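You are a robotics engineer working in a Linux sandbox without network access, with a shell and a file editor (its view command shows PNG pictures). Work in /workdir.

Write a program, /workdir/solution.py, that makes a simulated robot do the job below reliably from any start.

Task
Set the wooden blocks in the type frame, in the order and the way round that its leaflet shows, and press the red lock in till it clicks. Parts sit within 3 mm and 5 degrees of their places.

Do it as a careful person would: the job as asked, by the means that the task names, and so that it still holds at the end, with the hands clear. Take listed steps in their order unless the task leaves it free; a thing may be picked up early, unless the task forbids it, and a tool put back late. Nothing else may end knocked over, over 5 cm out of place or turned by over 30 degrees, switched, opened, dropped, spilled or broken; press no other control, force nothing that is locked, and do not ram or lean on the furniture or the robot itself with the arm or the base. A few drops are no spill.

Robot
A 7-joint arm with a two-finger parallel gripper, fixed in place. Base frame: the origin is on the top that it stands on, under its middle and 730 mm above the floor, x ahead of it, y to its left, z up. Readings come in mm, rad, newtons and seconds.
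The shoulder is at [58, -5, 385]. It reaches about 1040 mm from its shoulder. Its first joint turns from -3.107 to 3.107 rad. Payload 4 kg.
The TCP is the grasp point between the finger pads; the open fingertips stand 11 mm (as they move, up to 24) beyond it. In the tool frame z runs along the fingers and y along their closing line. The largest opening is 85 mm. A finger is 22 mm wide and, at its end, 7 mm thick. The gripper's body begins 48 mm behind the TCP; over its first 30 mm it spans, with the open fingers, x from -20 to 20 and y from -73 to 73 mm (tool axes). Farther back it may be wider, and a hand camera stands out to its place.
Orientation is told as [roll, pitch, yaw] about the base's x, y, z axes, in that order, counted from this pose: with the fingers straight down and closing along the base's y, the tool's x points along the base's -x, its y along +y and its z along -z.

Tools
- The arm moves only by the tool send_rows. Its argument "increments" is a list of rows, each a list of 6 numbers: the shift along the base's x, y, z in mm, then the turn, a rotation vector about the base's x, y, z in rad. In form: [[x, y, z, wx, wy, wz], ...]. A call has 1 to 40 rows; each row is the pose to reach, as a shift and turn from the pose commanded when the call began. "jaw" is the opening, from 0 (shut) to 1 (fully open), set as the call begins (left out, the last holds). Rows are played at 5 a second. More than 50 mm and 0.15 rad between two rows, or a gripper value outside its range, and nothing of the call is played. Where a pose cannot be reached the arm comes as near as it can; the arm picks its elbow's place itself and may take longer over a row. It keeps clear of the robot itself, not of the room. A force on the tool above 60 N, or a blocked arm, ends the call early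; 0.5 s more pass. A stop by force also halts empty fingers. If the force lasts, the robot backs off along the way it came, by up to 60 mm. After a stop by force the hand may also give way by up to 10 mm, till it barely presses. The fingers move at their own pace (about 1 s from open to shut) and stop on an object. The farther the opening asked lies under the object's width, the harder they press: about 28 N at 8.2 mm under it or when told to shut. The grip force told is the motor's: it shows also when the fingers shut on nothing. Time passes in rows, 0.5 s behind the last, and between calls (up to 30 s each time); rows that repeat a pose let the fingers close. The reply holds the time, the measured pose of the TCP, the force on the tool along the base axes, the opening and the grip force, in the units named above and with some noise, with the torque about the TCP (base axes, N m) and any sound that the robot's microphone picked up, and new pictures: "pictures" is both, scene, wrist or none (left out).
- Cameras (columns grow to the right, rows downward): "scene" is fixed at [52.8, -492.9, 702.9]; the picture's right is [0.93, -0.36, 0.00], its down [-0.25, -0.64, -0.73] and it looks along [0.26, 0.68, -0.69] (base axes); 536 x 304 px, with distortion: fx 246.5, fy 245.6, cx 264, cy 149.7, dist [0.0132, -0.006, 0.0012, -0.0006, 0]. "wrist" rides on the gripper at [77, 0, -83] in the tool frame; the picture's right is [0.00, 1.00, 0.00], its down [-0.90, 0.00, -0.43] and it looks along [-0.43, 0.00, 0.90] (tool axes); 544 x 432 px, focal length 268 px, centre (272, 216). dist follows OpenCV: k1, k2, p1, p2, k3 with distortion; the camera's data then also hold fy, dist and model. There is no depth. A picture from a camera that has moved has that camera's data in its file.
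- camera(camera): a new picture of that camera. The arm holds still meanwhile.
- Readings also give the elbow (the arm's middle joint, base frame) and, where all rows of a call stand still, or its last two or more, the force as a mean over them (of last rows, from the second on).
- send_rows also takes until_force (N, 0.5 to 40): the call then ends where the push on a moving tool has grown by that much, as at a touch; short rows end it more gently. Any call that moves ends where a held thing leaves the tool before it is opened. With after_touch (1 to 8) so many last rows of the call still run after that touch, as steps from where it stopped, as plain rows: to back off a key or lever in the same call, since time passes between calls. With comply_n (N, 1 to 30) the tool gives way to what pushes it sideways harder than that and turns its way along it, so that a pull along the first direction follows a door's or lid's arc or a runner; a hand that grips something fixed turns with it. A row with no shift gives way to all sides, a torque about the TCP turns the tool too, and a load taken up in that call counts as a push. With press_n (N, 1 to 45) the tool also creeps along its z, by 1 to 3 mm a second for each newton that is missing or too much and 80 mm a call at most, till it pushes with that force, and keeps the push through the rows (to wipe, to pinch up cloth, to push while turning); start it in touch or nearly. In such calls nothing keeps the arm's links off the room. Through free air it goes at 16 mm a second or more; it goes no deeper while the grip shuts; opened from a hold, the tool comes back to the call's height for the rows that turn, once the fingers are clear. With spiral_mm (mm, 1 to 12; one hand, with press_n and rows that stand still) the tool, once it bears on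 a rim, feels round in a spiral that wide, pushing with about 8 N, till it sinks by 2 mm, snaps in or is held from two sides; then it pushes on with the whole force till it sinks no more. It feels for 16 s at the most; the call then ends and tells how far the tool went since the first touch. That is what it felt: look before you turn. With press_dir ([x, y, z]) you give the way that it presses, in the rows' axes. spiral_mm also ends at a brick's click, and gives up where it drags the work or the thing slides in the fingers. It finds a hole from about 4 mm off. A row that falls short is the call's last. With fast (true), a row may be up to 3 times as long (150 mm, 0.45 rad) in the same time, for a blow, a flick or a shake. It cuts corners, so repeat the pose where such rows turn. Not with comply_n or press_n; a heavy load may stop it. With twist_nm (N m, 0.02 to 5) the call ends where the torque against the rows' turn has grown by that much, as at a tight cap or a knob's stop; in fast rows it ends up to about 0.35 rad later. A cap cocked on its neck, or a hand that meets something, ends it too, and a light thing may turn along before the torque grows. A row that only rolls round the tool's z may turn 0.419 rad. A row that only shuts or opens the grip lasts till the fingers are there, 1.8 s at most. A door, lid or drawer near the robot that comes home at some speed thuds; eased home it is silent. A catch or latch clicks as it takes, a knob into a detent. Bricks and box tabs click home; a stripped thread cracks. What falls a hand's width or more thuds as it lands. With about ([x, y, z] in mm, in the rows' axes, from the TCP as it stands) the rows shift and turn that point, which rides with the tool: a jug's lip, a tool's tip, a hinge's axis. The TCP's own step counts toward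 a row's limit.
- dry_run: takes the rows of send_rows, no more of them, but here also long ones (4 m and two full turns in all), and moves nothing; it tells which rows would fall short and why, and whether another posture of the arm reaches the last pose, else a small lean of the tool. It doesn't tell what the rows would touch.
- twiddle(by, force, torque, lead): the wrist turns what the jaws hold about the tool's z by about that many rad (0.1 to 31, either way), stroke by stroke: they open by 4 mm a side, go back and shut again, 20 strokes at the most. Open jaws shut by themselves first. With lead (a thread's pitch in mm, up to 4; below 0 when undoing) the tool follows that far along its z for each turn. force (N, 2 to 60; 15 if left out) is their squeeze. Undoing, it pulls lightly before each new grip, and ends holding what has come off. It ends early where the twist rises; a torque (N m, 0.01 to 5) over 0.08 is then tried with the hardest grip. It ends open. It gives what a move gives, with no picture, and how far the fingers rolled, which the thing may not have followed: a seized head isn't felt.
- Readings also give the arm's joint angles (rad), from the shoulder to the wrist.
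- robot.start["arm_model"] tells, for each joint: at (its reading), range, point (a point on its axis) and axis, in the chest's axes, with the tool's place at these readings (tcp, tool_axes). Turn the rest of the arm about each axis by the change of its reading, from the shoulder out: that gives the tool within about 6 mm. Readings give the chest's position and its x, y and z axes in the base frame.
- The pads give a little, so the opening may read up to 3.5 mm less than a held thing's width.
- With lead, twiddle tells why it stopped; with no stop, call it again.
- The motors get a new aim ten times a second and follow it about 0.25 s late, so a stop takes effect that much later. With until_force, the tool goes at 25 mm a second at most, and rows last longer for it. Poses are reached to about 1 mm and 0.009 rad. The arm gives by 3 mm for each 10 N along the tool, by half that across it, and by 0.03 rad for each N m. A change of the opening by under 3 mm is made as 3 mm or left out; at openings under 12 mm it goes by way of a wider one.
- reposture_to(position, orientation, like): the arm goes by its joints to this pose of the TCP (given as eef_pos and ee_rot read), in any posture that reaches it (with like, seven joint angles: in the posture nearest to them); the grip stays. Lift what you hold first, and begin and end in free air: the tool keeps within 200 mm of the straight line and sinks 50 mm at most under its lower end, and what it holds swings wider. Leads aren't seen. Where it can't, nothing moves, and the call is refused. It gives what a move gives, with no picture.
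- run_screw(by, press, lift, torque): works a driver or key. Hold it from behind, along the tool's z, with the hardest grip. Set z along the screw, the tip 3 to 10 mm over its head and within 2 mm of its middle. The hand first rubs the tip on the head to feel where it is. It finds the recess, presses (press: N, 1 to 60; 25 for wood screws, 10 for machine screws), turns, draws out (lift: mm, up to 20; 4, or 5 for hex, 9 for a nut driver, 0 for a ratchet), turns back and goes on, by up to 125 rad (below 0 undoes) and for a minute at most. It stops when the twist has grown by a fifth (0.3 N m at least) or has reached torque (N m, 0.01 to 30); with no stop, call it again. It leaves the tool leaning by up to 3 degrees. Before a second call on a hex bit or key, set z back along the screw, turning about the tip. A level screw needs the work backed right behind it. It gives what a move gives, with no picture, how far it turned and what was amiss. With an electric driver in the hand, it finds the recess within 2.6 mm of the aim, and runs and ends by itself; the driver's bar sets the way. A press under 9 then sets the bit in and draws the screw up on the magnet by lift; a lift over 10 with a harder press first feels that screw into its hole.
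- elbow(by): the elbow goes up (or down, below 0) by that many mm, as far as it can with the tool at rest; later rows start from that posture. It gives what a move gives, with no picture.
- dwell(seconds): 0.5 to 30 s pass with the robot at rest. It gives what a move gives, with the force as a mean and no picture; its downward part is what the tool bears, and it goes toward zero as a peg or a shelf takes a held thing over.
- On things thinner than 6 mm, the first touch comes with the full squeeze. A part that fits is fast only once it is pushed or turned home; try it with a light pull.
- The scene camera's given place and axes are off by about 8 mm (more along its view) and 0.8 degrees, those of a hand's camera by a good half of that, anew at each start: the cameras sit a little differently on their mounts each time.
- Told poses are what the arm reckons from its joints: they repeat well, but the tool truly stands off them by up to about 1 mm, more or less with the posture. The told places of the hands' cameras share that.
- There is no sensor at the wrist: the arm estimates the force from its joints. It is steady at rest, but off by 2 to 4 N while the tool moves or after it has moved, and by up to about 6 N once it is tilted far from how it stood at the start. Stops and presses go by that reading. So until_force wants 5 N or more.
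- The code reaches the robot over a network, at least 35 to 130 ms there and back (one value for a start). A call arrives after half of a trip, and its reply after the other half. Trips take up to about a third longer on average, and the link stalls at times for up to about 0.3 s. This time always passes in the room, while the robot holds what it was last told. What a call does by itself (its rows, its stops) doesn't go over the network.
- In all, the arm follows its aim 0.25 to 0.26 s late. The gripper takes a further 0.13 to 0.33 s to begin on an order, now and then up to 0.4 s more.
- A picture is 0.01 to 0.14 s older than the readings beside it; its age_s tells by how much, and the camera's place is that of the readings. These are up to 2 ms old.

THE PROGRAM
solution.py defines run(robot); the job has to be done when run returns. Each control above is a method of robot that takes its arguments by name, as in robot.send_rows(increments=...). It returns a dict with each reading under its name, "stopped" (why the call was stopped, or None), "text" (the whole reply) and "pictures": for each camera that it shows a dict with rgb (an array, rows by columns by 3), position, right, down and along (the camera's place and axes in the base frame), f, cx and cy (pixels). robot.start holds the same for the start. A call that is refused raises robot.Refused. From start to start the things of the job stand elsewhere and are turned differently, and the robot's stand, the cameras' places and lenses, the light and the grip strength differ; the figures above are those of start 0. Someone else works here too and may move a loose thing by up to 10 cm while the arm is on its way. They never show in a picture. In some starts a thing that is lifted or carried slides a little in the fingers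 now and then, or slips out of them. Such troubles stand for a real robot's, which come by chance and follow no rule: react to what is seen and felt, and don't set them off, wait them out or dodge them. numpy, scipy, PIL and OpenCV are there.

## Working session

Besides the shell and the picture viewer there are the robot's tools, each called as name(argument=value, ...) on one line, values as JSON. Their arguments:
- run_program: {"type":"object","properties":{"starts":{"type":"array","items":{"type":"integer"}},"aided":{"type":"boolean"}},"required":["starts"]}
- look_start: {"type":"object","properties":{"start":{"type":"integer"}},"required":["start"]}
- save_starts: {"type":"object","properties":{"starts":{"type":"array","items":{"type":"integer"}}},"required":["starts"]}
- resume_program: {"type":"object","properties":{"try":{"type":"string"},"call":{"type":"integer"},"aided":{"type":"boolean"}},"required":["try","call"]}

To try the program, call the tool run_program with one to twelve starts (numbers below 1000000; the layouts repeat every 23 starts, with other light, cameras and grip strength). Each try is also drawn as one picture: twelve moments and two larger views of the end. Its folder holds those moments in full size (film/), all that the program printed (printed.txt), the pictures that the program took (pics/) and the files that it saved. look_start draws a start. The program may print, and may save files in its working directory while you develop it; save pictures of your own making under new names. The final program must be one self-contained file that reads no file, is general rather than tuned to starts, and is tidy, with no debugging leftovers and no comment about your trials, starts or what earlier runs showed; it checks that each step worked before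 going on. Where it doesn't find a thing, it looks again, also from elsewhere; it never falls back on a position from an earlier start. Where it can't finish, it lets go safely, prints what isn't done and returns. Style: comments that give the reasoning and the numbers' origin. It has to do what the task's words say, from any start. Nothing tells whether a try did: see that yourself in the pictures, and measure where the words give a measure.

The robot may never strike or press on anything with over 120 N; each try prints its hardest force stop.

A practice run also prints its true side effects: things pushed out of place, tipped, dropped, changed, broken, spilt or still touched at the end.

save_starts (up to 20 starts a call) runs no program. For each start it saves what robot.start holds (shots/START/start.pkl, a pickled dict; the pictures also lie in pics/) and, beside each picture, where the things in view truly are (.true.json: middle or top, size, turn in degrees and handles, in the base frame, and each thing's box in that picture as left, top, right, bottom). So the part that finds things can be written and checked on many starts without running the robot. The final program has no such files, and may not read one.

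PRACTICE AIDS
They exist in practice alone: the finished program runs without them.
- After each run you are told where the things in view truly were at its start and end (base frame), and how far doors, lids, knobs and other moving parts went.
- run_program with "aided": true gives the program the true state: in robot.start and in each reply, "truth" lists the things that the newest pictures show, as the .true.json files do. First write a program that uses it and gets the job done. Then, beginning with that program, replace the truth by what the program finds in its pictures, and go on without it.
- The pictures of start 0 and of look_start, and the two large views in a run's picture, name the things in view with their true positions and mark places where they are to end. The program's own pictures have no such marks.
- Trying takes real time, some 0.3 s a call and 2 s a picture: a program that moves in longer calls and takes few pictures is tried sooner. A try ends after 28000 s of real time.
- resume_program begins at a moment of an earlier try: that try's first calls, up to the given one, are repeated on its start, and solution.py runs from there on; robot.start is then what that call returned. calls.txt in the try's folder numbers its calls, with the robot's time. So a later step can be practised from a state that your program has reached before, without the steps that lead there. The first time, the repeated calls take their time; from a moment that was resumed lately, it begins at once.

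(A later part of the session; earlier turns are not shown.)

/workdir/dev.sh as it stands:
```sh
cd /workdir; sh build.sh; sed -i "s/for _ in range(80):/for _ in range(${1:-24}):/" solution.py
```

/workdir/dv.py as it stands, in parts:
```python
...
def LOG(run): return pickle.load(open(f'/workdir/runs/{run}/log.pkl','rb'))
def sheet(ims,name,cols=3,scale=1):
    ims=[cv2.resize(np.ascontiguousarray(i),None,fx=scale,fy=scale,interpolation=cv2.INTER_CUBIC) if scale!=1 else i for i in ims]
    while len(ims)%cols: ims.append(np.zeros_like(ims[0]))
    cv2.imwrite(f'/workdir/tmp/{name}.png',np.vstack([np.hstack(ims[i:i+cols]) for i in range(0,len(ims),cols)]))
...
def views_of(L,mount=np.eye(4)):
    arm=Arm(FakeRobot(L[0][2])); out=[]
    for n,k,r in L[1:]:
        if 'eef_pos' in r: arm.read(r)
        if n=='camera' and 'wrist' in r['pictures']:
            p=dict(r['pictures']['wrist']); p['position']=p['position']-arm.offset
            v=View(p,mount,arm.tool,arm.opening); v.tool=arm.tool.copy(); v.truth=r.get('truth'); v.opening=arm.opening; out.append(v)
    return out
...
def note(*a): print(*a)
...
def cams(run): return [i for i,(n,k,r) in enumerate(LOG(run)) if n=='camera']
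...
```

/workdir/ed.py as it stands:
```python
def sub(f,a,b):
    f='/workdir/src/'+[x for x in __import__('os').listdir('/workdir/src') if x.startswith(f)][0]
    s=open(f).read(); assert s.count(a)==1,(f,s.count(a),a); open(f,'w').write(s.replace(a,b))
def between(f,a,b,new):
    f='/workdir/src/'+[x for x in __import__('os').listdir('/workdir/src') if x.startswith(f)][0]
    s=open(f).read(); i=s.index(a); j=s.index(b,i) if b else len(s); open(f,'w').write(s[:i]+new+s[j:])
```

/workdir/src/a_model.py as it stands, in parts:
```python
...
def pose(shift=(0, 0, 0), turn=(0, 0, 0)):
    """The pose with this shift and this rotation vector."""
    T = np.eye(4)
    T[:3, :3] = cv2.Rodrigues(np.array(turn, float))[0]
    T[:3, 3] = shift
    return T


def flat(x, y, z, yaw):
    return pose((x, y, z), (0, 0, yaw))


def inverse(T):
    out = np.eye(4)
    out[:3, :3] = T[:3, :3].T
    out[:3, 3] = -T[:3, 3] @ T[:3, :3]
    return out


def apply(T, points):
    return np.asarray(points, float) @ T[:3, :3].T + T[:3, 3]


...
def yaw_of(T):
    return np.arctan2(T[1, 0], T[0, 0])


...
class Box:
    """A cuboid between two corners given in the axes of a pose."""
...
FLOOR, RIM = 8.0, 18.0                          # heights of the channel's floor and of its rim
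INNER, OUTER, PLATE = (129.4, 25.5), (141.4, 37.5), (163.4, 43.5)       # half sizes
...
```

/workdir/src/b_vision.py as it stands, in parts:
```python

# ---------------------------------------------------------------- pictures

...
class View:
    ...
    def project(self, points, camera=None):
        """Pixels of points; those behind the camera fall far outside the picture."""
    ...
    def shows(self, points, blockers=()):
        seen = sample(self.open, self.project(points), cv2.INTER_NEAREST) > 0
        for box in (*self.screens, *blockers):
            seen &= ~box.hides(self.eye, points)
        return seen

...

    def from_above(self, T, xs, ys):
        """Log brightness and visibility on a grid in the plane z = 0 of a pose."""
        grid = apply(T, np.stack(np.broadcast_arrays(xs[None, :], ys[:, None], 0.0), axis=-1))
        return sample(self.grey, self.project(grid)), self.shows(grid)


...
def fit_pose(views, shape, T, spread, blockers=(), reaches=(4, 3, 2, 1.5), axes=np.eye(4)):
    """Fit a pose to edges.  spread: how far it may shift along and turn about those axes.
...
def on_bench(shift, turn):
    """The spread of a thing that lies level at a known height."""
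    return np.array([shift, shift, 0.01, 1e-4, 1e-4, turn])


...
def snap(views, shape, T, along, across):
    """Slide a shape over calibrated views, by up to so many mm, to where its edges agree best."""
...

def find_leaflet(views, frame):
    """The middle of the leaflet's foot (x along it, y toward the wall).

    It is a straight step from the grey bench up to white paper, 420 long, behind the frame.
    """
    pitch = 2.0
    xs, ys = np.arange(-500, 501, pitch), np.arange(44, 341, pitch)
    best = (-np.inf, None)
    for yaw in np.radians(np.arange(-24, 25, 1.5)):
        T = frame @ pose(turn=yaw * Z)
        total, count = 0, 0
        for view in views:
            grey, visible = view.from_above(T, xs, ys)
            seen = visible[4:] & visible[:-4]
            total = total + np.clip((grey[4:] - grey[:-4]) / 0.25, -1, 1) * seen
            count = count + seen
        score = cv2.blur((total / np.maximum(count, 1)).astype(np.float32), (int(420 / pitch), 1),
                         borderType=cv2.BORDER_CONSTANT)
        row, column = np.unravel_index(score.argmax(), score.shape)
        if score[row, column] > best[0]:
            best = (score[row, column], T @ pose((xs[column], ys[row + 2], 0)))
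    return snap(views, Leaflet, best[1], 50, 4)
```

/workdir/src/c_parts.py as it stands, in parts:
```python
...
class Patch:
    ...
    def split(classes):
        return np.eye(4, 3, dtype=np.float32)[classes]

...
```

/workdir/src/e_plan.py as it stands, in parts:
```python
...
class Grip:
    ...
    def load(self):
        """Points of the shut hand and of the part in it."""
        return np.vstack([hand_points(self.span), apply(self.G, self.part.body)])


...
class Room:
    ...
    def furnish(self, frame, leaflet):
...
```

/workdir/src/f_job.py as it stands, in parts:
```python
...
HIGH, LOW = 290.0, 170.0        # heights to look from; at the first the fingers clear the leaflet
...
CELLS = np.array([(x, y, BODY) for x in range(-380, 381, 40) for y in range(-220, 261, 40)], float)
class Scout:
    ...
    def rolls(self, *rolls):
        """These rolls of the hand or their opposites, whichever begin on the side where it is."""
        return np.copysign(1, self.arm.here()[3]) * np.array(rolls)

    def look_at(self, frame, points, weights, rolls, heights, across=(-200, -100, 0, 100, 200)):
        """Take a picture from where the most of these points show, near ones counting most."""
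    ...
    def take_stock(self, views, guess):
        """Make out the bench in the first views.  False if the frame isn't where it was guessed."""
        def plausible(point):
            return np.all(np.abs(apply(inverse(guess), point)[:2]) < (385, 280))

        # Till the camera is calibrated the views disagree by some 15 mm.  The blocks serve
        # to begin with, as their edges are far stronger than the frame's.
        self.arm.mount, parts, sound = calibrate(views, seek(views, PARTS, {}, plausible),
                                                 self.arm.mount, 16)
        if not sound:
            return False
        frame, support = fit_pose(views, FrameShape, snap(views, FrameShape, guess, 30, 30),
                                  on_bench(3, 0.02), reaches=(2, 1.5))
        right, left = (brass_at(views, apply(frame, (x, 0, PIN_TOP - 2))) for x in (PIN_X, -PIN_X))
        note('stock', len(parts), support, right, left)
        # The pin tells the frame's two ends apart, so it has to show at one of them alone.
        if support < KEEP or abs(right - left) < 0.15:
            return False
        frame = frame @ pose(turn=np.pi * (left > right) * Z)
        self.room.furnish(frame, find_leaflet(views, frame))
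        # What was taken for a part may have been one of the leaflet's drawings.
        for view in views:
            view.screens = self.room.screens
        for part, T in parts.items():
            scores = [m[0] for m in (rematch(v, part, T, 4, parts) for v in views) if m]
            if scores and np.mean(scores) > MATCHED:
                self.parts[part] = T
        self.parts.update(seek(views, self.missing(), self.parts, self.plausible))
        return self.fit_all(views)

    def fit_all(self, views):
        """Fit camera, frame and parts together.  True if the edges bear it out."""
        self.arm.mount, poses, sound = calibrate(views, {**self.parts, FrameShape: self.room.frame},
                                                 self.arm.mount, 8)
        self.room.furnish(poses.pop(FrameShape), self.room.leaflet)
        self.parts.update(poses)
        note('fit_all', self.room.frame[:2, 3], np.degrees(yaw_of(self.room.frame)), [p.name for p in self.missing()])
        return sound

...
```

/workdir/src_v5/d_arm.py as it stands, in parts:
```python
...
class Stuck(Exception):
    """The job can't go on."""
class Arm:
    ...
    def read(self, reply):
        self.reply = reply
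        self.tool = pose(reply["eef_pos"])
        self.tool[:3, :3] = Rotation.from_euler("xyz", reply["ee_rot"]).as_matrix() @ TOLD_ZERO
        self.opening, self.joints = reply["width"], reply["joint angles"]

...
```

```bash
cd /workdir && export OMP_NUM_THREADS=1 && cat > t42.py <<'EOF'
from dv import *
import os
def scores(views,frame,mode):
    pitch=2.0
    xs, ys = np.arange(-500, 501, pitch), np.arange(44, 341, pitch); out=[]
    for yaw in np.radians(np.arange(-24, 25, 1.5)):
        T = frame @ pose(turn=yaw * Z)
        total, count = 0, 0
        for view in views:
            grey, visible = view.from_above(T, xs, ys)
            seen = visible[4:] & visible[:-4]
            if mode: 
                bench=np.median(view.grey[view.open>0]) if mode==2 else np.median(grey[visible]) if visible.any() else 0
                grey=np.maximum(grey,bench-0.1)
            total = total + np.clip((grey[4:] - grey[:-4]) / 0.25, -1, 1) * seen
            count = count + seen
        score = cv2.blur((total / np.maximum(count, 1)).astype(np.float32), (int(420 / pitch), 1), borderType=cv2.BORDER_CONSTANT)
        for r in range(len(score)):
            c=score[r].argmax(); out.append((score[r,c],xs[c],ys[r+2],yaw))
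    return out
for run in sorted(os.listdir('runs')):
    if not os.path.exists(f'runs/{run}/states.pkl'): continue
    L=LOG(run); SS=pickle.load(open(f'runs/{run}/states.pkl','rb'))
    ks=[k for k in sorted(SS) if SS[k]['leaflet'] is not None]
    if not ks: continue
    S=SS[ks[0]]; cs=[c for c in cams(run) if c<=ks[0] and 'wrist' in L[c][2]['pictures']]
    vs=views_of(L[:ks[0]+1],S['mount'])[-3:]; frame=S['frame']
    rel=inverse(frame)@S['leaflet']; line=f"{run} {int(run.split('start')[1])%23:2d} {rel[:2,3].round()} {np.degrees(yaw_of(rel)):.0f}"
    for mode in (0,1):
        o=scores(vs,frame,mode); b=max(o); B=pose(turn=b[3]*Z)@pose((b[1],b[2],0))
        far=max(x for x in o if abs(apply(inverse(B),apply(pose(turn=x[3]*Z),(x[1],x[2],0)))[1])>25)
        line+=f" | {b[0]:.2f} {B[:2,3].round()} 2nd {far[0]:.2f} y{far[2]:.0f}"
    print(line,'support %.2f'%fit_pose(vs,Leaflet,S['leaflet'],on_bench(3,0.02))[1],flush=True)
EOF
timeout 560 python3 t42.py
```

```text
016_start26  3 [-104.  204.] 5 | 1.00 [-112.  204.] 2nd 0.72 y50 | 1.00 [-117.  207.] 2nd 0.47 y330 support 0.93
016_start28  5 [107. 257.] -6 | 0.88 [107. 258.] 2nd 0.52 y48 | 0.87 [112. 260.] 2nd 0.25 y316 support 0.91
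016_start30  7 [25. 66.] 1 | 0.93 [20. 66.] 2nd 0.44 y296 | 0.86 [20. 66.] 2nd 0.36 y282 support 0.80
016_start32  9 [-118.  191.] -6 | 1.00 [-121.  190.] 2nd 0.69 y48 | 1.00 [-127.  192.] 2nd 0.31 y284 support 0.75
017_start28  5 [104. 259.] -5 | 0.92 [105. 259.] 2nd 0.62 y48 | 0.91 [104. 259.] 2nd 0.26 y250 support 0.90
017_start30  7 [25. 66.] 1 | 0.91 [28. 66.] 2nd 0.47 y236 | 0.82 [28. 66.] 2nd 0.44 y236 support 0.77
017_start32  9 [-119.  191.] -6 | 1.00 [-121.  192.] 2nd 0.70 y48 | 1.00 [-121.  192.] 2nd 0.33 y284 support 0.76
018_start23  0 [111. 149.] 11 | 1.00 [111. 149.] 2nd 0.55 y52 | 0.99 [111. 149.] 2nd 0.43 y322 support 0.68
018_start24  1 [ 93. 249.] -4 | 0.98 [ 99. 247.] 2nd 0.68 y50 | 0.92 [ 98. 247.] 2nd 0.27 y54 support 0.97
018_start25  2 [ 64. 190.] -4 | 0.98 [ 76. 192.] 2nd 0.72 y48 | 0.91 [ 61. 192.] 2nd 0.44 y52 support 0.54
019_start46  0 [109. 149.] 11 | 1.00 [113. 149.] 2nd 0.61 y48 | 1.00 [113. 149.] 2nd 0.45 y236 support 0.67
019_start47  1 [ 93. 248.] -3 | 0.97 [ 97. 247.] 2nd 0.70 y48 | 0.92 [101. 249.] 2nd 0.23 y306 support 0.99
019_start48  2 [ 63. 191.] -4 | 1.00 [ 64. 193.] 2nd 0.73 y48 | 1.00 [ 65. 191.] 2nd 0.45 y52 support 0.77
019_start49  3 [-105.  205.] 5 | 1.00 [-105.  208.] 2nd 0.72 y48 | 1.00 [-107.  208.] 2nd 0.38 y332 support 0.62
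019_start50  4 [ 93. 165.] 3 | 1.00 [ 93. 165.] 2nd 0.49 y48 | 0.97 [105. 166.] 2nd 0.39 y268 support 0.64
019_start51  5 [121. 257.] -5 | 0.83 [103. 259.] 2nd 0.52 y52 | 0.83 [103. 259.] 2nd 0.24 y314 support 1.00
019_start52  6 [319. 244.] -6 | 1.00 [321. 244.] 2nd 0.61 y50 | 0.93 [313. 245.] 2nd 0.27 y58 support 0.97
019_start53  7 [24. 66.] 0 | 0.90 [28. 66.] 2nd 0.29 y100 | 0.77 [22. 66.] 2nd 0.29 y256 support 0.75
019_start54  8 [-126.  185.] -0 | 1.00 [-128.  186.] 2nd 0.77 y48 | 0.98 [-128.  186.] 2nd 0.36 y298 support 0.59
019_start55  9 [-120.  190.] -6 | 1.00 [-129.  192.] 2nd 0.73 y48 | 1.00 [-129.  192.] 2nd 0.40 y160 support 0.88
019_start56 10 [ 85. 187.] 9 | 1.00 [ 99. 192.] 2nd 0.73 y48 | 0.98 [ 99. 192.] 2nd 0.52 y52 support 0.72
019_start57 11 [ 99. 202.] -6 | 1.00 [100. 203.] 2nd 0.71 y48 | 1.00 [100. 201.] 2nd 0.42 y328 support 0.73
020_start25  2 [ 64. 191.] -4 | 1.00 [ 65. 191.] 2nd 0.71 y48 | 0.97 [ 65. 191.] 2nd 0.45 y52 support 0.47
020_start72  3 [-106.  204.] 5 | 0.99 [-112.  204.] 2nd 0.70 y48 | 0.93 [-116.  204.] 2nd 0.37 y200 support 0.45
020_start76  7 [24. 65.] 0 | 0.91 [28. 66.] 2nd 0.33 y252 | 0.78 [28. 66.] 2nd 0.35 y252 support 0.76
021_start69  0 [110. 148.] 11 | 1.00 [110. 151.] 2nd 0.63 y48 | 1.00 [112. 151.] 2nd 0.45 y224 support 0.77
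021_start74  5 [109. 259.] -6 | 0.86 [ 97. 259.] 2nd 0.57 y48 | 0.86 [ 96. 261.] 2nd 0.23 y244 support 1.00
024_start12 12 [133. 197.] 3 | 0.97 [130. 197.] 2nd 0.66 y48 | 0.97 [120. 197.] 2nd 0.39 y52 support 0.87
026_start12 12 [132. 198.] 3 | 0.97 [128. 199.] 2nd 0.66 y48 | 0.97 [120. 199.] 2nd 0.39 y52 support 0.96
027_start12 12 [133. 198.] 3 | 0.98 [130. 199.] 2nd 0.66 y48 | 0.98 [122. 199.] 2nd 0.39 y52 support 0.95
027_start35 12 [132. 199.] 4 | 0.99 [147. 202.] 2nd 0.75 y48 | 0.95 [134. 199.] 2nd 0.59 y52 support 0.72
027_start46  0 [109. 149.] 11 | 1.00 [113. 149.] 2nd 0.63 y48 | 1.00 [113. 149.] 2nd 0.45 y216 support 0.65
027_start48  2 [ 65. 191.] -4 | 1.00 [ 66. 193.] 2nd 0.73 y48 | 1.00 [ 63. 192.] 2nd 0.45 y52 support 0.78
027_start51  5 [117. 258.] -5 | 0.86 [119. 257.] 2nd 0.53 y48 | 0.86 [119. 257.] 2nd 0.24 y324 support 0.96
027_start52  6 [319. 243.] -6 | 1.00 [321. 244.] 2nd 0.61 y50 | 0.92 [311. 245.] 2nd 0.27 y58 support 0.97
027_start54  8 [-127.  186.] -1 | 1.00 [-132.  188.] 2nd 0.77 y48 | 1.00 [-132.  188.] 2nd 0.36 y298 support 0.57
027_start58 12 [133. 198.] 3 | 1.00 [134. 199.] 2nd 0.74 y52 | 1.00 [134. 199.] 2nd 0.47 y322 support 0.89Traceback (most recent call last):
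  File "/workdir/t42.py", line 30, in <module>
    o=scores(vs,frame,mode); b=max(o); B=pose(turn=b[3]*Z)@pose((b[1],b[2],0))
  File "/workdir/t42.py", line 17, in scores
    score = cv2.blur((total / np.maximum(count, 1)).astype(np.float32), (int(420 / pitch), 1), borderType=cv2.BORDER_CONSTANT)
cv2.error: OpenCV(4.12.0) :-1: error: (-5:Bad argument) in function 'blur'
> Overload resolution failed:
>  - src is not a numpy array, neither a scalar
>  - Expected Ptr<cv::UMat> for argument 'src'
```

```bash
cd /workdir && export OMP_NUM_THREADS=1 && cat > /tmp/e1.py <<'EOF'
import sys; sys.path.insert(0,'/workdir')
from ed import *
between('c' if 'def find_leaflet' in open('/workdir/src/c_parts.py').read() else 'b','def find_leaflet(',None if 'def find_leaflet' in open('/workdir/src/b_vision.py').read() else '# ------','''def find_leaflet(views, frame):
    """The share of the leaflet's foot that shows, and its middle (x along it, y toward the wall).

    It is a straight step from the grey bench up to white paper, 420 long, behind the frame.
    """
    pitch = 2.0
    xs, ys = np.arange(-500, 501, pitch), np.arange(44, 341, pitch)
    # The dark frame's edge makes a like step, so it is left out, with the shadow beside it.
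    dark = Box(frame, (-PLATE[0] - 8, -PLATE[1], 0), (PLATE[0] + 8, PLATE[1] + 8, FLOOR))
    best = (-np.inf, None)
    for yaw in np.radians(np.arange(-24, 25, 1.5)):
        T = frame @ pose(turn=yaw * Z)
        total, count = 0, 0
        for view in views:
            grey, visible = view.from_above(T, xs, ys, [dark])
            seen = visible[4:] & visible[:-4]
            total = total + np.clip((grey[4:] - grey[:-4]) / 0.25, -1, 1) * seen
            count = count + seen
        score = cv2.blur((total / np.maximum(count, 1)).astype(np.float32), (int(420 / pitch), 1),
                         borderType=cv2.BORDER_CONSTANT)
        row, column = np.unravel_index(score.argmax(), score.shape)
        if score[row, column] > best[0]:
            best = (score[row, column], T @ pose((xs[column], ys[row + 2], 0)))
    return best[0], snap(views, Leaflet, best[1], 50, 4)
''')
sub('b','def from_above(self, T, xs, ys):','def from_above(self, T, xs, ys, blockers=()):')
sub('b','self.project(grid)), self.shows(grid)','self.project(grid)), self.shows(grid, blockers)')
EOF
grep -n 'def find_leaflet' src/*; python3 /tmp/e1.py; tail -5 src/b_vision.py; head -5 src/c_parts.py
cat > t42.py <<'EOF'
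from dv import *
import os
def scores(views,frame):
    pitch=2.0
    xs, ys = np.arange(-500, 501, pitch), np.arange(44, 341, pitch); out=[]
    dark = Box(frame, (-PLATE[0] - 8, -PLATE[1], 0), (PLATE[0] + 8, PLATE[1] + 8, FLOOR))
    for yaw in np.radians(np.arange(-24, 25, 1.5)):
        T = frame @ pose(turn=yaw * Z)
        total, count = 0, 0
        for view in views:
            grey, visible = view.from_above(T, xs, ys,[dark])
            seen = visible[4:] & visible[:-4]
            total = total + np.clip((grey[4:] - grey[:-4]) / 0.25, -1, 1) * seen
            count = count + seen
        score = cv2.blur((total / np.maximum(count, 1)).astype(np.float32), (int(420 / pitch), 1), borderType=cv2.BORDER_CONSTANT)
        for r in range(len(score)):
            c=score[r].argmax(); out.append((score[r,c],xs[c],ys[r+2],yaw))
    return out
for run in sorted(os.listdir('runs')):
    if not os.path.exists(f'runs/{run}/states.pkl') or not any(run.startswith(a) for a in sys.argv[1:]): continue
    L=LOG(run); SS=pickle.load(open(f'runs/{run}/states.pkl','rb'))
    ks=[k for k in sorted(SS) if SS[k]['leaflet'] is not None]
    if not ks: continue
    S=SS[ks[0]]
    allv=views_of(L[:ks[0]+1],S['mount']); frame=S['frame']
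    if not allv: continue
    rel=inverse(frame)@S['leaflet']; line=f"{run} {int(run.split('start')[1])%23:2d} {rel[:2,3].round()} {np.degrees(yaw_of(rel)):.0f}"
    for vs in [allv[-3:]]+[allv]*(len(allv)>3):
        o=scores(vs,frame); b=max(o); B=pose(turn=b[3]*Z)@pose((b[1],b[2],0))
        far=max(x for x in o if abs(apply(inverse(B),apply(pose(turn=x[3]*Z),(x[1],x[2],0)))[1])>25)
        line+=f" | {b[0]:.2f} {B[:2,3].round()} 2nd {far[0]:.2f} y{far[2]:.0f} {(inverse(frame)@find_leaflet(vs,frame)[1])[:2,3].round()}"
    print(line,flush=True)
EOF
timeout 560 python3 t42.py 03 019 020 026
```

```text
src/b_vision.py:231:def find_leaflet(views, frame):
                         borderType=cv2.BORDER_CONSTANT)
        row, column = np.unravel_index(score.argmax(), score.shape)
        if score[row, column] > best[0]:
            best = (score[row, column], T @ pose((xs[column], ys[row + 2], 0)))
    return best[0], snap(views, Leaflet, best[1], 50, 4)

# ---------------------------------------------------------------- finding the parts

def correlate(window, template):
    return cv2.matchTemplate(window, template, cv2.TM_CCORR)
019_start46  0 [109. 149.] 11 | 1.00 [113. 149.] 2nd 0.47 y236 [109. 148.]
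019_start47  1 [ 93. 248.] -3 | 0.97 [ 97. 247.] 2nd 0.31 y56 [ 93. 247.]
019_start48  2 [ 63. 191.] -4 | 1.00 [ 64. 193.] 2nd 0.37 y208 [ 64. 190.]
019_start49  3 [-105.  205.] 5 | 1.00 [-105.  208.] 2nd 0.40 y332 [-104.  205.]
019_start50  4 [ 93. 165.] 3 | 1.00 [ 93. 165.] 2nd 0.41 y250 [ 95. 164.]
019_start51  5 [121. 257.] -5 | 0.83 [103. 259.] 2nd 0.33 y56 [ 96. 259.]
019_start52  6 [319. 244.] -6 | 1.00 [321. 244.] 2nd 0.32 y56 [319. 244.]
019_start53  7 [24. 66.] 0 | 0.90 [28. 66.] 2nd 0.29 y100 [24. 65.]
019_start54  8 [-126.  185.] -0 | 1.00 [-128.  186.] 2nd 0.46 y56 [-127.  186.]
019_start55  9 [-120.  190.] -6 | 1.00 [-129.  192.] 2nd 0.45 y56 [-119.  189.]
019_start56 10 [ 85. 187.] 9 | 1.00 [ 99. 192.] 2nd 0.43 y268 [ 85. 187.]
019_start57 11 [ 99. 202.] -6 | 1.00 [100. 203.] 2nd 0.46 y56 [100. 201.]
020_start25  2 [ 64. 191.] -4 | 1.00 [ 65. 191.] 2nd 0.45 y320 [ 65. 190.]
020_start72  3 [-106.  204.] 5 | 0.99 [-112.  204.] 2nd 0.46 y56 [-106.  204.]
020_start76  7 [24. 65.] 0 | 0.91 [28. 66.] 2nd 0.33 y252 [24. 65.]
026_start12 12 [132. 198.] 3 | 0.97 [128. 199.] 2nd 0.35 y56 [131. 198.]
032_start19 19 [-79. 221.] 7 | 0.82 [-78. 222.] 2nd 0.55 y56 [-80. 222.] | 0.86 [-80. 223.] 2nd 0.53 y56 [-79. 221.]
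033_start19 19 [-79. 221.] 7 | 0.81 [-78. 223.] 2nd 0.54 y56 [-80. 223.] | 0.86 [-80. 223.] 2nd 0.51 y56 [-79. 221.]
033_start42 19 [-79. 224.] 7 | 0.91 [-78. 224.] 2nd 0.45 y330 [-80. 223.]
033_start65 19 [-2. 47.] 2 | 0.67 [-78. 224.] 2nd 0.48 y56 [-79. 223.] | 0.61 [-255.  279.] 2nd 0.61 y226 [-251.  281.]
```

```bash
cd /workdir && export OMP_NUM_THREADS=1 && cat > t43.py <<'EOF'
from dv import *
run='033_start65'; L=LOG(run); SS=pickle.load(open(f'runs/{run}/states.pkl','rb'))
k=[k for k in sorted(SS) if SS[k]['leaflet'] is not None][0]; S=SS[k]
vs=views_of(L[:k+1],S['mount']); frame=S['frame']; ims=[]
T=frame@pose(turn=np.radians(7)*Z)
for v in vs:
    g,vis=v.from_above(T,np.arange(-400,301,1.6),np.arange(400,-50,-1.6))
    im=(np.exp(g)-12).clip(0,255); im[~vis]*=0.3; ims.append(im.astype(np.uint8))
    print(v.eye, [round(float(np.exp(g[r,250:330]).mean())) for r in range(96,120,2)])
sheet(ims,'a',3)
EOF
timeout 300 python3 t43.py
```

```text
[-148.34  412.14  376.99] [99, 116, 196, 193, 192, 190, 187, 145, 121, 126, 131, 135]
[-147.86  546.47  377.59] [138, 171, 171, 190, 194, 114, 191, 187, 120, 124, 127, 131]
[ 83.46 479.6  377.89] [192, 192, 192, 191, 188, 167, 182, 108, 118, 125, 131, 135]
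[396.26 270.74 377.19] [117, 103, 112, 110, 99, 81, 78, 80, 81, 84, 86, 87]
[271.32 507.77 377.49] [193, 193, 192, 179, 181, 179, 90, 112, 121, 130, 136, 141]
[135.25 485.15 377.69] [1, 1, 1, 1, 1, 1, 1, 1, 1, 1, 1, 1]
```

View /workdir/tmp/a.png

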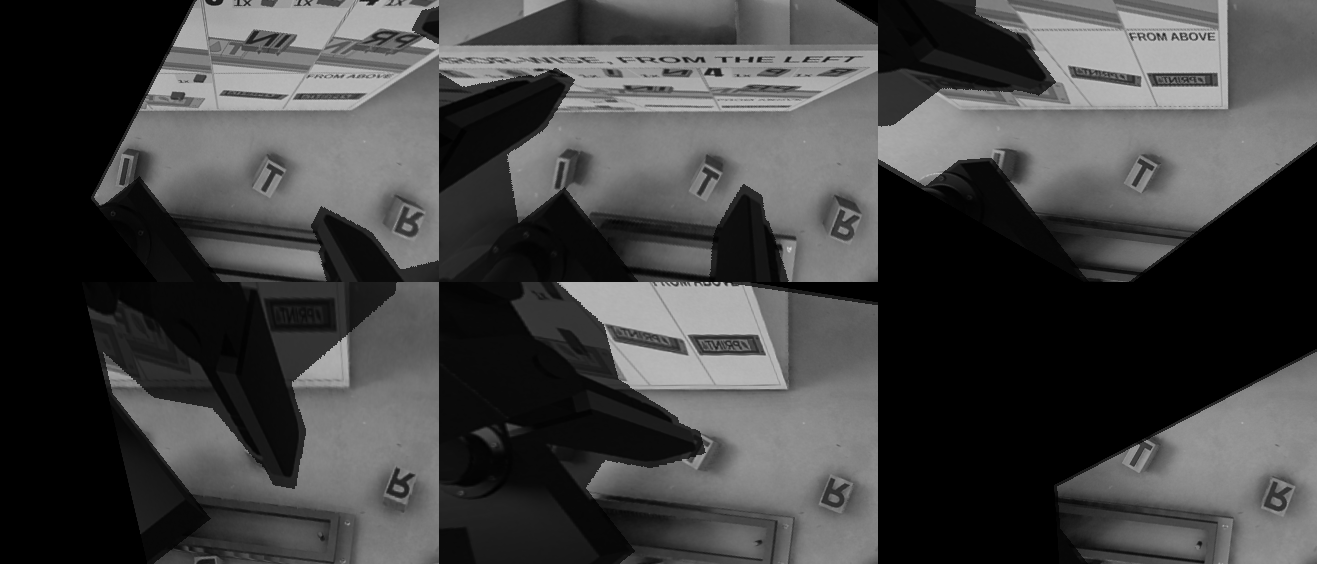

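```bash
cd /workdir && export OMP_NUM_THREADS=1 && cat > t42.py <<'EOF'
from dv import *
import os
def scores(views,frame):
    pitch=2.0
    xs, ys = np.arange(-500, 501, pitch), np.arange(36, 341, pitch); out=[[] for _ in range(4)]
    dark = Box(frame, (-PLATE[0] - 8, -PLATE[1], 0), (PLATE[0] + 8, PLATE[1] + 8, FLOOR))
    for yaw in np.radians(np.arange(-24, 25, 1.5)):
        T = frame @ pose(turn=yaw * Z)
        total, count = [0,0], 0
        for view in views:
            grey, visible = view.from_above(T, xs, ys,[dark])
            seen = visible[8:] & visible[4:-4]
            total[0] = total[0] + np.clip((grey[8:] - grey[4:-4]) / 0.25, -1, 1) * seen
            total[1] = total[1] + np.clip((grey[8:] - np.maximum(grey[4:-4],grey[:-8])) / 0.25, -1, 1) * seen
            count = count + seen
        for o,(t,c) in zip(out,[(0,np.maximum(count,1)),(1,np.maximum(count,1)),(0,count+0.5),(1,count+0.5)]):
            score = cv2.blur((total[t] / c).astype(np.float32), (int(420 / pitch), 1), borderType=cv2.BORDER_CONSTANT)
            for r in range(len(score)):
                k=score[r].argmax(); o.append((score[r,k],xs[k],ys[r+6],yaw))
    return out
for run in sorted(os.listdir('runs')):
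    if not os.path.exists(f'runs/{run}/states.pkl') or not any(run.startswith(a) for a in sys.argv[1:]): continue
    L=LOG(run); SS=pickle.load(open(f'runs/{run}/states.pkl','rb'))
    ks=[k for k in sorted(SS) if SS[k]['leaflet'] is not None]
    if not ks: continue
    S=SS[ks[0]]
    allv=views_of(L[:ks[0]+1],S['mount']); frame=S['frame']
    if not allv: continue
    rel=inverse(frame)@S['leaflet']
    if '65' in run: rel=flat(-79,222,0,0.12)
    for vs in [allv[-3:]]+[allv]*(len(allv)>3):
        line=f"{run} {int(run.split('start')[1])%23:2d} {rel[:2,3].round()} {len(vs)}"
        for o in scores(vs,frame):
            off=lambda x: apply(inverse(rel),apply(pose(turn=x[3]*Z),(x[1],x[2],0)))
            b=max(x for x in o if abs(off(x)[1])<=15); far=max(x for x in o if abs(off(x)[1])>25)
            line+=f" | {b[0]:.2f} dx{off(b)[0]:4.0f} 2nd {far[0]:.2f}"
        print(line,flush=True)
EOF
timeout 560 python3 t42.py 03 019 020 026
```

```text
019_start46  0 [109. 149.] 3 | 1.00 dx   4 2nd 0.47 | 1.00 dx   4 2nd 0.40 | 0.82 dx   4 2nd 0.32 | 0.81 dx   4 2nd 0.27
019_start47  1 [ 93. 248.] 3 | 0.97 dx   4 2nd 0.31 | 0.97 dx   4 2nd 0.28 | 0.70 dx   4 2nd 0.21 | 0.70 dx   4 2nd 0.19
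019_start48  2 [ 63. 191.] 3 | 1.00 dx   1 2nd 0.37 | 1.00 dx  11 2nd 0.29 | 0.80 dx   1 2nd 0.29 | 0.79 dx   1 2nd 0.20
019_start49  3 [-105.  205.] 3 | 1.00 dx   1 2nd 0.40 | 1.00 dx   1 2nd 0.37 | 0.76 dx   1 2nd 0.27 | 0.76 dx   1 2nd 0.25
019_start50  4 [ 93. 165.] 3 | 1.00 dx   0 2nd 0.41 | 1.00 dx   8 2nd 0.35 | 0.85 dx   0 2nd 0.29 | 0.85 dx   0 2nd 0.24
019_start51  5 [121. 257.] 3 | 0.83 dx -19 2nd 0.33 | 0.83 dx -19 2nd 0.32 | 0.64 dx -20 2nd 0.22 | 0.64 dx -19 2nd 0.21
019_start52  6 [319. 244.] 3 | 1.00 dx   2 2nd 0.32 | 0.97 dx   2 2nd 0.29 | 0.69 dx   2 2nd 0.24 | 0.68 dx   2 2nd 0.19
019_start53  7 [24. 66.] 3 | 0.90 dx   4 2nd 0.29 | 0.86 dx   4 2nd 0.21 | 0.77 dx   4 2nd 0.25 | 0.74 dx   4 2nd 0.15
019_start54  8 [-126.  185.] 3 | 1.00 dx  -2 2nd 0.46 | 0.98 dx  -6 2nd 0.44 | 0.80 dx   2 2nd 0.31 | 0.78 dx  -0 2nd 0.30
019_start55  9 [-120.  190.] 3 | 1.00 dx  -9 2nd 0.45 | 1.00 dx  -9 2nd 0.44 | 0.82 dx   3 2nd 0.30 | 0.82 dx   3 2nd 0.29
019_start56 10 [ 85. 187.] 3 | 1.00 dx  15 2nd 0.43 | 1.00 dx  15 2nd 0.35 | 0.80 dx  15 2nd 0.28 | 0.80 dx  15 2nd 0.23
019_start57 11 [ 99. 202.] 3 | 1.00 dx   1 2nd 0.46 | 1.00 dx   1 2nd 0.45 | 0.80 dx   1 2nd 0.31 | 0.79 dx   1 2nd 0.30
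020_start25  2 [ 64. 191.] 3 | 1.00 dx   2 2nd 0.45 | 0.98 dx  12 2nd 0.37 | 0.83 dx  -0 2nd 0.31 | 0.80 dx  10 2nd 0.25
020_start72  3 [-106.  204.] 3 | 0.99 dx  -6 2nd 0.46 | 0.94 dx  -8 2nd 0.46 | 0.83 dx  -6 2nd 0.31 | 0.78 dx  -8 2nd 0.31
020_start76  7 [24. 65.] 3 | 0.91 dx   4 2nd 0.33 | 0.90 dx   4 2nd 0.23 | 0.78 dx   4 2nd 0.26 | 0.77 dx   4 2nd 0.17
026_start12 12 [132. 198.] 3 | 0.97 dx  -5 2nd 0.35 | 0.97 dx  -3 2nd 0.34 | 0.76 dx  -3 2nd 0.24 | 0.76 dx  -3 2nd 0.23
032_start19 19 [-79. 221.] 3 | 0.82 dx   1 2nd 0.55 | 0.82 dx  -1 2nd 0.55 | 0.57 dx   1 2nd 0.42 | 0.57 dx  -1 2nd 0.42
032_start19 19 [-79. 221.] 6 | 0.86 dx  -1 2nd 0.53 | 0.81 dx  -1 2nd 0.52 | 0.68 dx  -1 2nd 0.46 | 0.64 dx  -1 2nd 0.46
033_start19 19 [-79. 221.] 3 | 0.81 dx   2 2nd 0.54 | 0.81 dx  -1 2nd 0.54 | 0.57 dx   2 2nd 0.41 | 0.56 dx  -1 2nd 0.41
033_start19 19 [-79. 221.] 6 | 0.86 dx  -0 2nd 0.51 | 0.83 dx  -0 2nd 0.51 | 0.68 dx  -0 2nd 0.44 | 0.66 dx  -0 2nd 0.44
033_start42 19 [-79. 224.] 3 | 0.91 dx   2 2nd 0.45 | 0.86 dx   2 2nd 0.44 | 0.64 dx   2 2nd 0.34 | 0.61 dx   2 2nd 0.34
033_start65 19 [-79. 222.] 3 | 0.67 dx   1 2nd 0.48 | 0.62 dx  -1 2nd 0.48 | 0.48 dx   1 2nd 0.38 | 0.44 dx   1 2nd 0.38
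033_start65 19 [-79. 222.] 6 | 0.61 dx  -9 2nd 0.61 | 0.47 dx  -9 2nd 0.47 | 0.51 dx  -1 2nd 0.42 | 0.40 dx  -1 2nd 0.41
```

```bash
cd /workdir && export OMP_NUM_THREADS=1 && python3 - <<'EOF'
s=open('t42.py').read()
a=s.index('def scores'); b=s.index('for run in')
s=s[:a]+'''def scores(views,frame):
    pitch=2.0; V=[(4,0),(6,0),(4,1),(6,1)]
    xs, ys = np.arange(-500, 501, pitch), np.arange(36, 341, pitch); out=[[] for _ in V]
    dark = Box(frame, (-PLATE[0] - 8, -PLATE[1], 0), (PLATE[0] + 8, PLATE[1] + 8, FLOOR))
    for yaw in np.radians(np.arange(-24, 25, 1.5)):
        T = frame @ pose(turn=yaw * Z)
        G=[view.from_above(T, xs, ys,[dark]) for view in views]
        for o,(w,cl) in zip(out,V):
            total,count=0,0
            for view,(grey,visible) in zip(views,G):
                if cl: grey=np.maximum(grey,view.bench-0.15)
                seen = visible[w:] & visible[:-w]
                total = total + np.clip((grey[w:] - grey[:-w]) / 0.25, -1, 1) * seen; count=count+seen
            score = cv2.blur((total / np.maximum(count,1)).astype(np.float32), (int(420 / pitch), 1), borderType=cv2.BORDER_CONSTANT)
            for r in range(len(score)):
                k=score[r].argmax(); o.append((score[r,k],xs[k],ys[r+w//2],yaw))
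    return out
'''+s[b:]
s=s.replace("    if not allv: continue\n","    if not allv: continue\n    for v in allv: v.bench=np.median(v.grey[v.open>0])\n")
open('t42.py','w').write(s)
EOF
timeout 560 python3 t42.py 03 019 020 026
```

```text
019_start46  0 [109. 149.] 3 | 1.00 dx   4 2nd 0.47 | 1.00 dx   4 2nd 0.54 | 1.00 dx   4 2nd 0.47 | 1.00 dx   4 2nd 0.53
019_start47  1 [ 93. 248.] 3 | 0.97 dx   4 2nd 0.31 | 0.97 dx   6 2nd 0.35 | 0.94 dx   8 2nd 0.24 | 0.95 dx   6 2nd 0.31
019_start48  2 [ 63. 191.] 3 | 1.00 dx   1 2nd 0.37 | 1.00 dx   9 2nd 0.41 | 1.00 dx  15 2nd 0.31 | 1.00 dx   1 2nd 0.39
019_start49  3 [-105.  205.] 3 | 1.00 dx   1 2nd 0.40 | 1.00 dx   1 2nd 0.43 | 1.00 dx   1 2nd 0.39 | 1.00 dx   1 2nd 0.42
019_start50  4 [ 93. 165.] 3 | 1.00 dx   0 2nd 0.41 | 1.00 dx   0 2nd 0.48 | 0.97 dx  12 2nd 0.39 | 0.98 dx   4 2nd 0.44
019_start51  5 [121. 257.] 3 | 0.83 dx -19 2nd 0.33 | 0.83 dx -20 2nd 0.35 | 0.83 dx -19 2nd 0.28 | 0.83 dx -20 2nd 0.33
019_start52  6 [319. 244.] 3 | 1.00 dx   2 2nd 0.32 | 1.00 dx   2 2nd 0.39 | 0.93 dx  -6 2nd 0.28 | 0.94 dx  -4 2nd 0.35
019_start53  7 [24. 66.] 3 | 0.90 dx   4 2nd 0.29 | 0.95 dx   6 2nd 0.36 | 0.89 dx   2 2nd 0.29 | 0.94 dx  12 2nd 0.33
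019_start54  8 [-126.  185.] 3 | 1.00 dx  -2 2nd 0.46 | 1.00 dx  -6 2nd 0.54 | 0.98 dx  -8 2nd 0.40 | 1.00 dx  -6 2nd 0.46
019_start55  9 [-120.  190.] 3 | 1.00 dx  -9 2nd 0.45 | 1.00 dx  -9 2nd 0.51 | 1.00 dx  -9 2nd 0.42 | 1.00 dx  -9 2nd 0.48
019_start56 10 [ 85. 187.] 3 | 1.00 dx  15 2nd 0.43 | 1.00 dx  17 2nd 0.47 | 0.98 dx  15 2nd 0.40 | 0.98 dx  15 2nd 0.44
019_start57 11 [ 99. 202.] 3 | 1.00 dx   1 2nd 0.46 | 1.00 dx   1 2nd 0.53 | 1.00 dx   1 2nd 0.45 | 1.00 dx   1 2nd 0.52
020_start25  2 [ 64. 191.] 3 | 1.00 dx   2 2nd 0.45 | 1.00 dx   2 2nd 0.49 | 0.99 dx   2 2nd 0.39 | 0.99 dx  12 2nd 0.43
020_start72  3 [-106.  204.] 3 | 0.99 dx  -6 2nd 0.46 | 1.00 dx -10 2nd 0.54 | 0.96 dx  -8 2nd 0.39 | 0.99 dx   2 2nd 0.46
020_start76  7 [24. 65.] 3 | 0.91 dx   4 2nd 0.33 | 0.98 dx  12 2nd 0.34 | 0.90 dx   4 2nd 0.34 | 0.97 dx  10 2nd 0.33
026_start12 12 [132. 198.] 3 | 0.97 dx  -5 2nd 0.35 | 0.97 dx  -5 2nd 0.37 | 0.97 dx -11 2nd 0.35 | 0.97 dx  -5 2nd 0.37
032_start19 19 [-79. 221.] 3 | 0.82 dx   1 2nd 0.55 | 0.81 dx  -1 2nd 0.64 | 0.82 dx  -1 2nd 0.32 | 0.81 dx  -1 2nd 0.37
032_start19 19 [-79. 221.] 6 | 0.86 dx  -1 2nd 0.53 | 0.85 dx  -1 2nd 0.63 | 0.81 dx  -1 2nd 0.23 | 0.82 dx   1 2nd 0.30
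033_start19 19 [-79. 221.] 3 | 0.81 dx   2 2nd 0.54 | 0.80 dx  -0 2nd 0.63 | 0.80 dx  -1 2nd 0.32 | 0.80 dx  -1 2nd 0.37
033_start19 19 [-79. 221.] 6 | 0.86 dx  -0 2nd 0.51 | 0.85 dx  -0 2nd 0.60 | 0.82 dx   2 2nd 0.23 | 0.82 dx   1 2nd 0.27
033_start42 19 [-79. 224.] 3 | 0.91 dx   2 2nd 0.45 | 0.91 dx   2 2nd 0.55 | 0.91 dx   2 2nd 0.41 | 0.91 dx   2 2nd 0.47
033_start65 19 [-79. 222.] 3 | 0.67 dx   1 2nd 0.48 | 0.67 dx   1 2nd 0.59 | 0.67 dx   1 2nd 0.41 | 0.67 dx   1 2nd 0.49
033_start65 19 [-79. 222.] 6 | 0.61 dx  -9 2nd 0.61 | 0.85 dx  -1 2nd 0.58 | 0.63 dx -19 2nd 0.60 | 0.87 dx  -1 2nd 0.57
```

```bash
cd /workdir && export OMP_NUM_THREADS=1 && cat > /tmp/e1.py <<'EOF'
import sys; sys.path.insert(0,'/workdir')
from ed import *
between('b','def find_leaflet(',None,'''def find_leaflet(views, frame):
    """A score up to 1, and the middle of the leaflet's foot (x along it, y toward the wall).

    It is a straight step from the grey bench up to white paper, 420 long, behind the frame.
    """
    pitch, across = 2.0, 6                      # the step is taken over 12 mm, as the views differ by 6
    xs, ys = np.arange(-500, 501, pitch), np.arange(44, 341, pitch)
    # The dark frame and shadows make steps too.  So the frame is left out, and nothing
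    # counts as much darker than the bench, which fills most of a picture.
    dark = Box(frame, (-PLATE[0] - 8, -PLATE[1], 0), (PLATE[0] + 8, PLATE[1] + 8, FLOOR))
    darkest = [np.median(view.grey[view.open > 0]) - 0.15 for view in views]
    best = (-np.inf, None)
    for yaw in np.radians(np.arange(-24, 25, 1.5)):
        T = frame @ pose(turn=yaw * Z)
        total, count = 0, 0
        for view, limit in zip(views, darkest):
            grey, visible = view.from_above(T, xs, ys, [dark])
            grey, seen = np.maximum(grey, limit), visible[across:] & visible[:-across]
            total = total + np.clip((grey[across:] - grey[:-across]) / 0.25, -1, 1) * seen
            count = count + seen
        score = cv2.blur((total / np.maximum(count, 1)).astype(np.float32), (int(420 / pitch), 1),
                         borderType=cv2.BORDER_CONSTANT)
        row, column = np.unravel_index(score.argmax(), score.shape)
        if score[row, column] > best[0]:
            best = (score[row, column], T @ pose((xs[column], ys[row + across // 2], 0)))
    return best[0], snap(views, Leaflet, best[1], 50, 6)
''')
sub('f','self.room.furnish(frame, find_leaflet(views, frame))','self.room.furnish(frame, self.leaflet_in(views, frame))')
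sub('f','''    def fit_all(self, views):''','''    def leaflet_in(self, views, frame):
        """The leaflet's pose; further views are added while these show too little of it."""
        behind = apply(frame, CELLS[CELLS[:, 1] > 40])
        score, leaflet = find_leaflet(views, frame)
        # A foot in full view scores over 0.9, other straight steps on the bench about 0.45.
        for roll in self.rolls(1.7, 0, -1.7):
            if score < 0.75:
                weights = 0.3 ** np.sum([view.shows(behind) for view in views], axis=0)
                views.append(self.look_at(frame, behind, weights, [roll], [HIGH]))
                score, leaflet = find_leaflet(views, frame)
            note('leaflet', score, (inverse(frame) @ leaflet)[:2, 3])
        if score < 0.5:
            raise Stuck("the leaflet was not found")
        return leaflet

    def fit_all(self, views):''')
EOF
python3 /tmp/e1.py; cat > t44.py <<'EOF'
from dv import *
import os
for run in sorted(os.listdir('runs')):
    if not os.path.exists(f'runs/{run}/states.pkl') or not any(run.startswith(a) for a in sys.argv[1:]): continue
    L=LOG(run); SS=pickle.load(open(f'runs/{run}/states.pkl','rb'))
    ks=[k for k in sorted(SS) if SS[k]['leaflet'] is not None]
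    if not ks: continue
    S=SS[ks[0]]; allv=views_of(L[:ks[0]+1],S['mount']); frame=S['frame']
    if not allv: continue
    s,T=find_leaflet(allv[-3:],frame); d=inverse(S['leaflet'])@T
    print(run,'%.2f'%s,d[:2,3].round(1),'%.1f'%np.degrees(yaw_of(d)),flush=True)
EOF
timeout 560 python3 t44.py 0
```

```text
016_start26 1.00 [-0.9 -0. ] -0.0
016_start28 0.88 [-1.4  0.3] 0.1
016_start30 0.97 [-1.1 -0.4] -0.5
016_start32 1.00 [-0.3 -1.2] 0.5
017_start28 0.92 [ 0.8 -1. ] -0.3
017_start30 0.96 [-1.1 -1. ] -0.3
017_start32 1.00 [ 0.6 -0.2] 0.3
018_start23 0.99 [ 0.1 -0.1] -0.0
018_start24 0.97 [-1.3 -2.2] 0.1
018_start25 0.99 [0.3 1.4] -0.0
019_start46 1.00 [-0.4 -0.4] -0.4
019_start47 0.95 [ 0.4 -0.1] -0.0
019_start48 1.00 [ 1.5 -0.7] -0.1
019_start49 1.00 [ 0.8 -0.1] 0.1
019_start50 0.98 [ 1. -1.] -0.0
019_start51 0.83 [-26.7  -1.2] -0.5
019_start52 0.94 [ 0.3 -0.2] -0.1
019_start53 0.94 [-1.1 -0.3] 0.1
019_start54 1.00 [-1.4  0.8] -0.1
019_start55 1.00 [0.9 0. ] 0.2
019_start56 0.98 [ 0.3 -0.2] -0.1
019_start57 1.00 [ 1.  -1.3] -0.2
020_start25 0.99 [0.4 0.3] -0.1
020_start72 0.99 [ 0.3 -0.3] 0.0
020_start76 0.97 [0.1 0.7] 0.2
021_start69 0.99 [-0.3  0.2] -0.1
021_start74 0.86 [-24.6  -2.2] 0.6
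024_start12 0.97 [-2.6  1.3] 0.1
026_start12 0.97 [-1.5  0.4] 0.3
027_start12 0.97 [-2.4  0.3] 0.1
027_start35 0.99 [-0.6 -0.2] -0.3
027_start46 1.00 [ 0.  -0.6] -0.1
027_start48 1.00 [ 0.5 -1.1] -0.3
027_start51 0.87 [-5.8 -0.1] -0.3
027_start52 0.94 [0.2 1.9] -0.5
027_start54 1.00 [ 0.7 -0.1] 0.3
027_start58 1.00 [-0.2  0.1] -0.2
032_start19 0.81 [-0.6  1.3] -0.1
033_start19 0.80 [-0.5  1.4] 0.1
033_start42 0.91 [-0.4 -0.3] 0.3
033_start65 0.67 [-69.8 178.3] 4.7
```

```bash
cd /workdir && sed -i 's/            if score < 0.75:/            if score < 0.9:/' src/f_job.py && sh dev.sh 40
```

```text
(no output)
```

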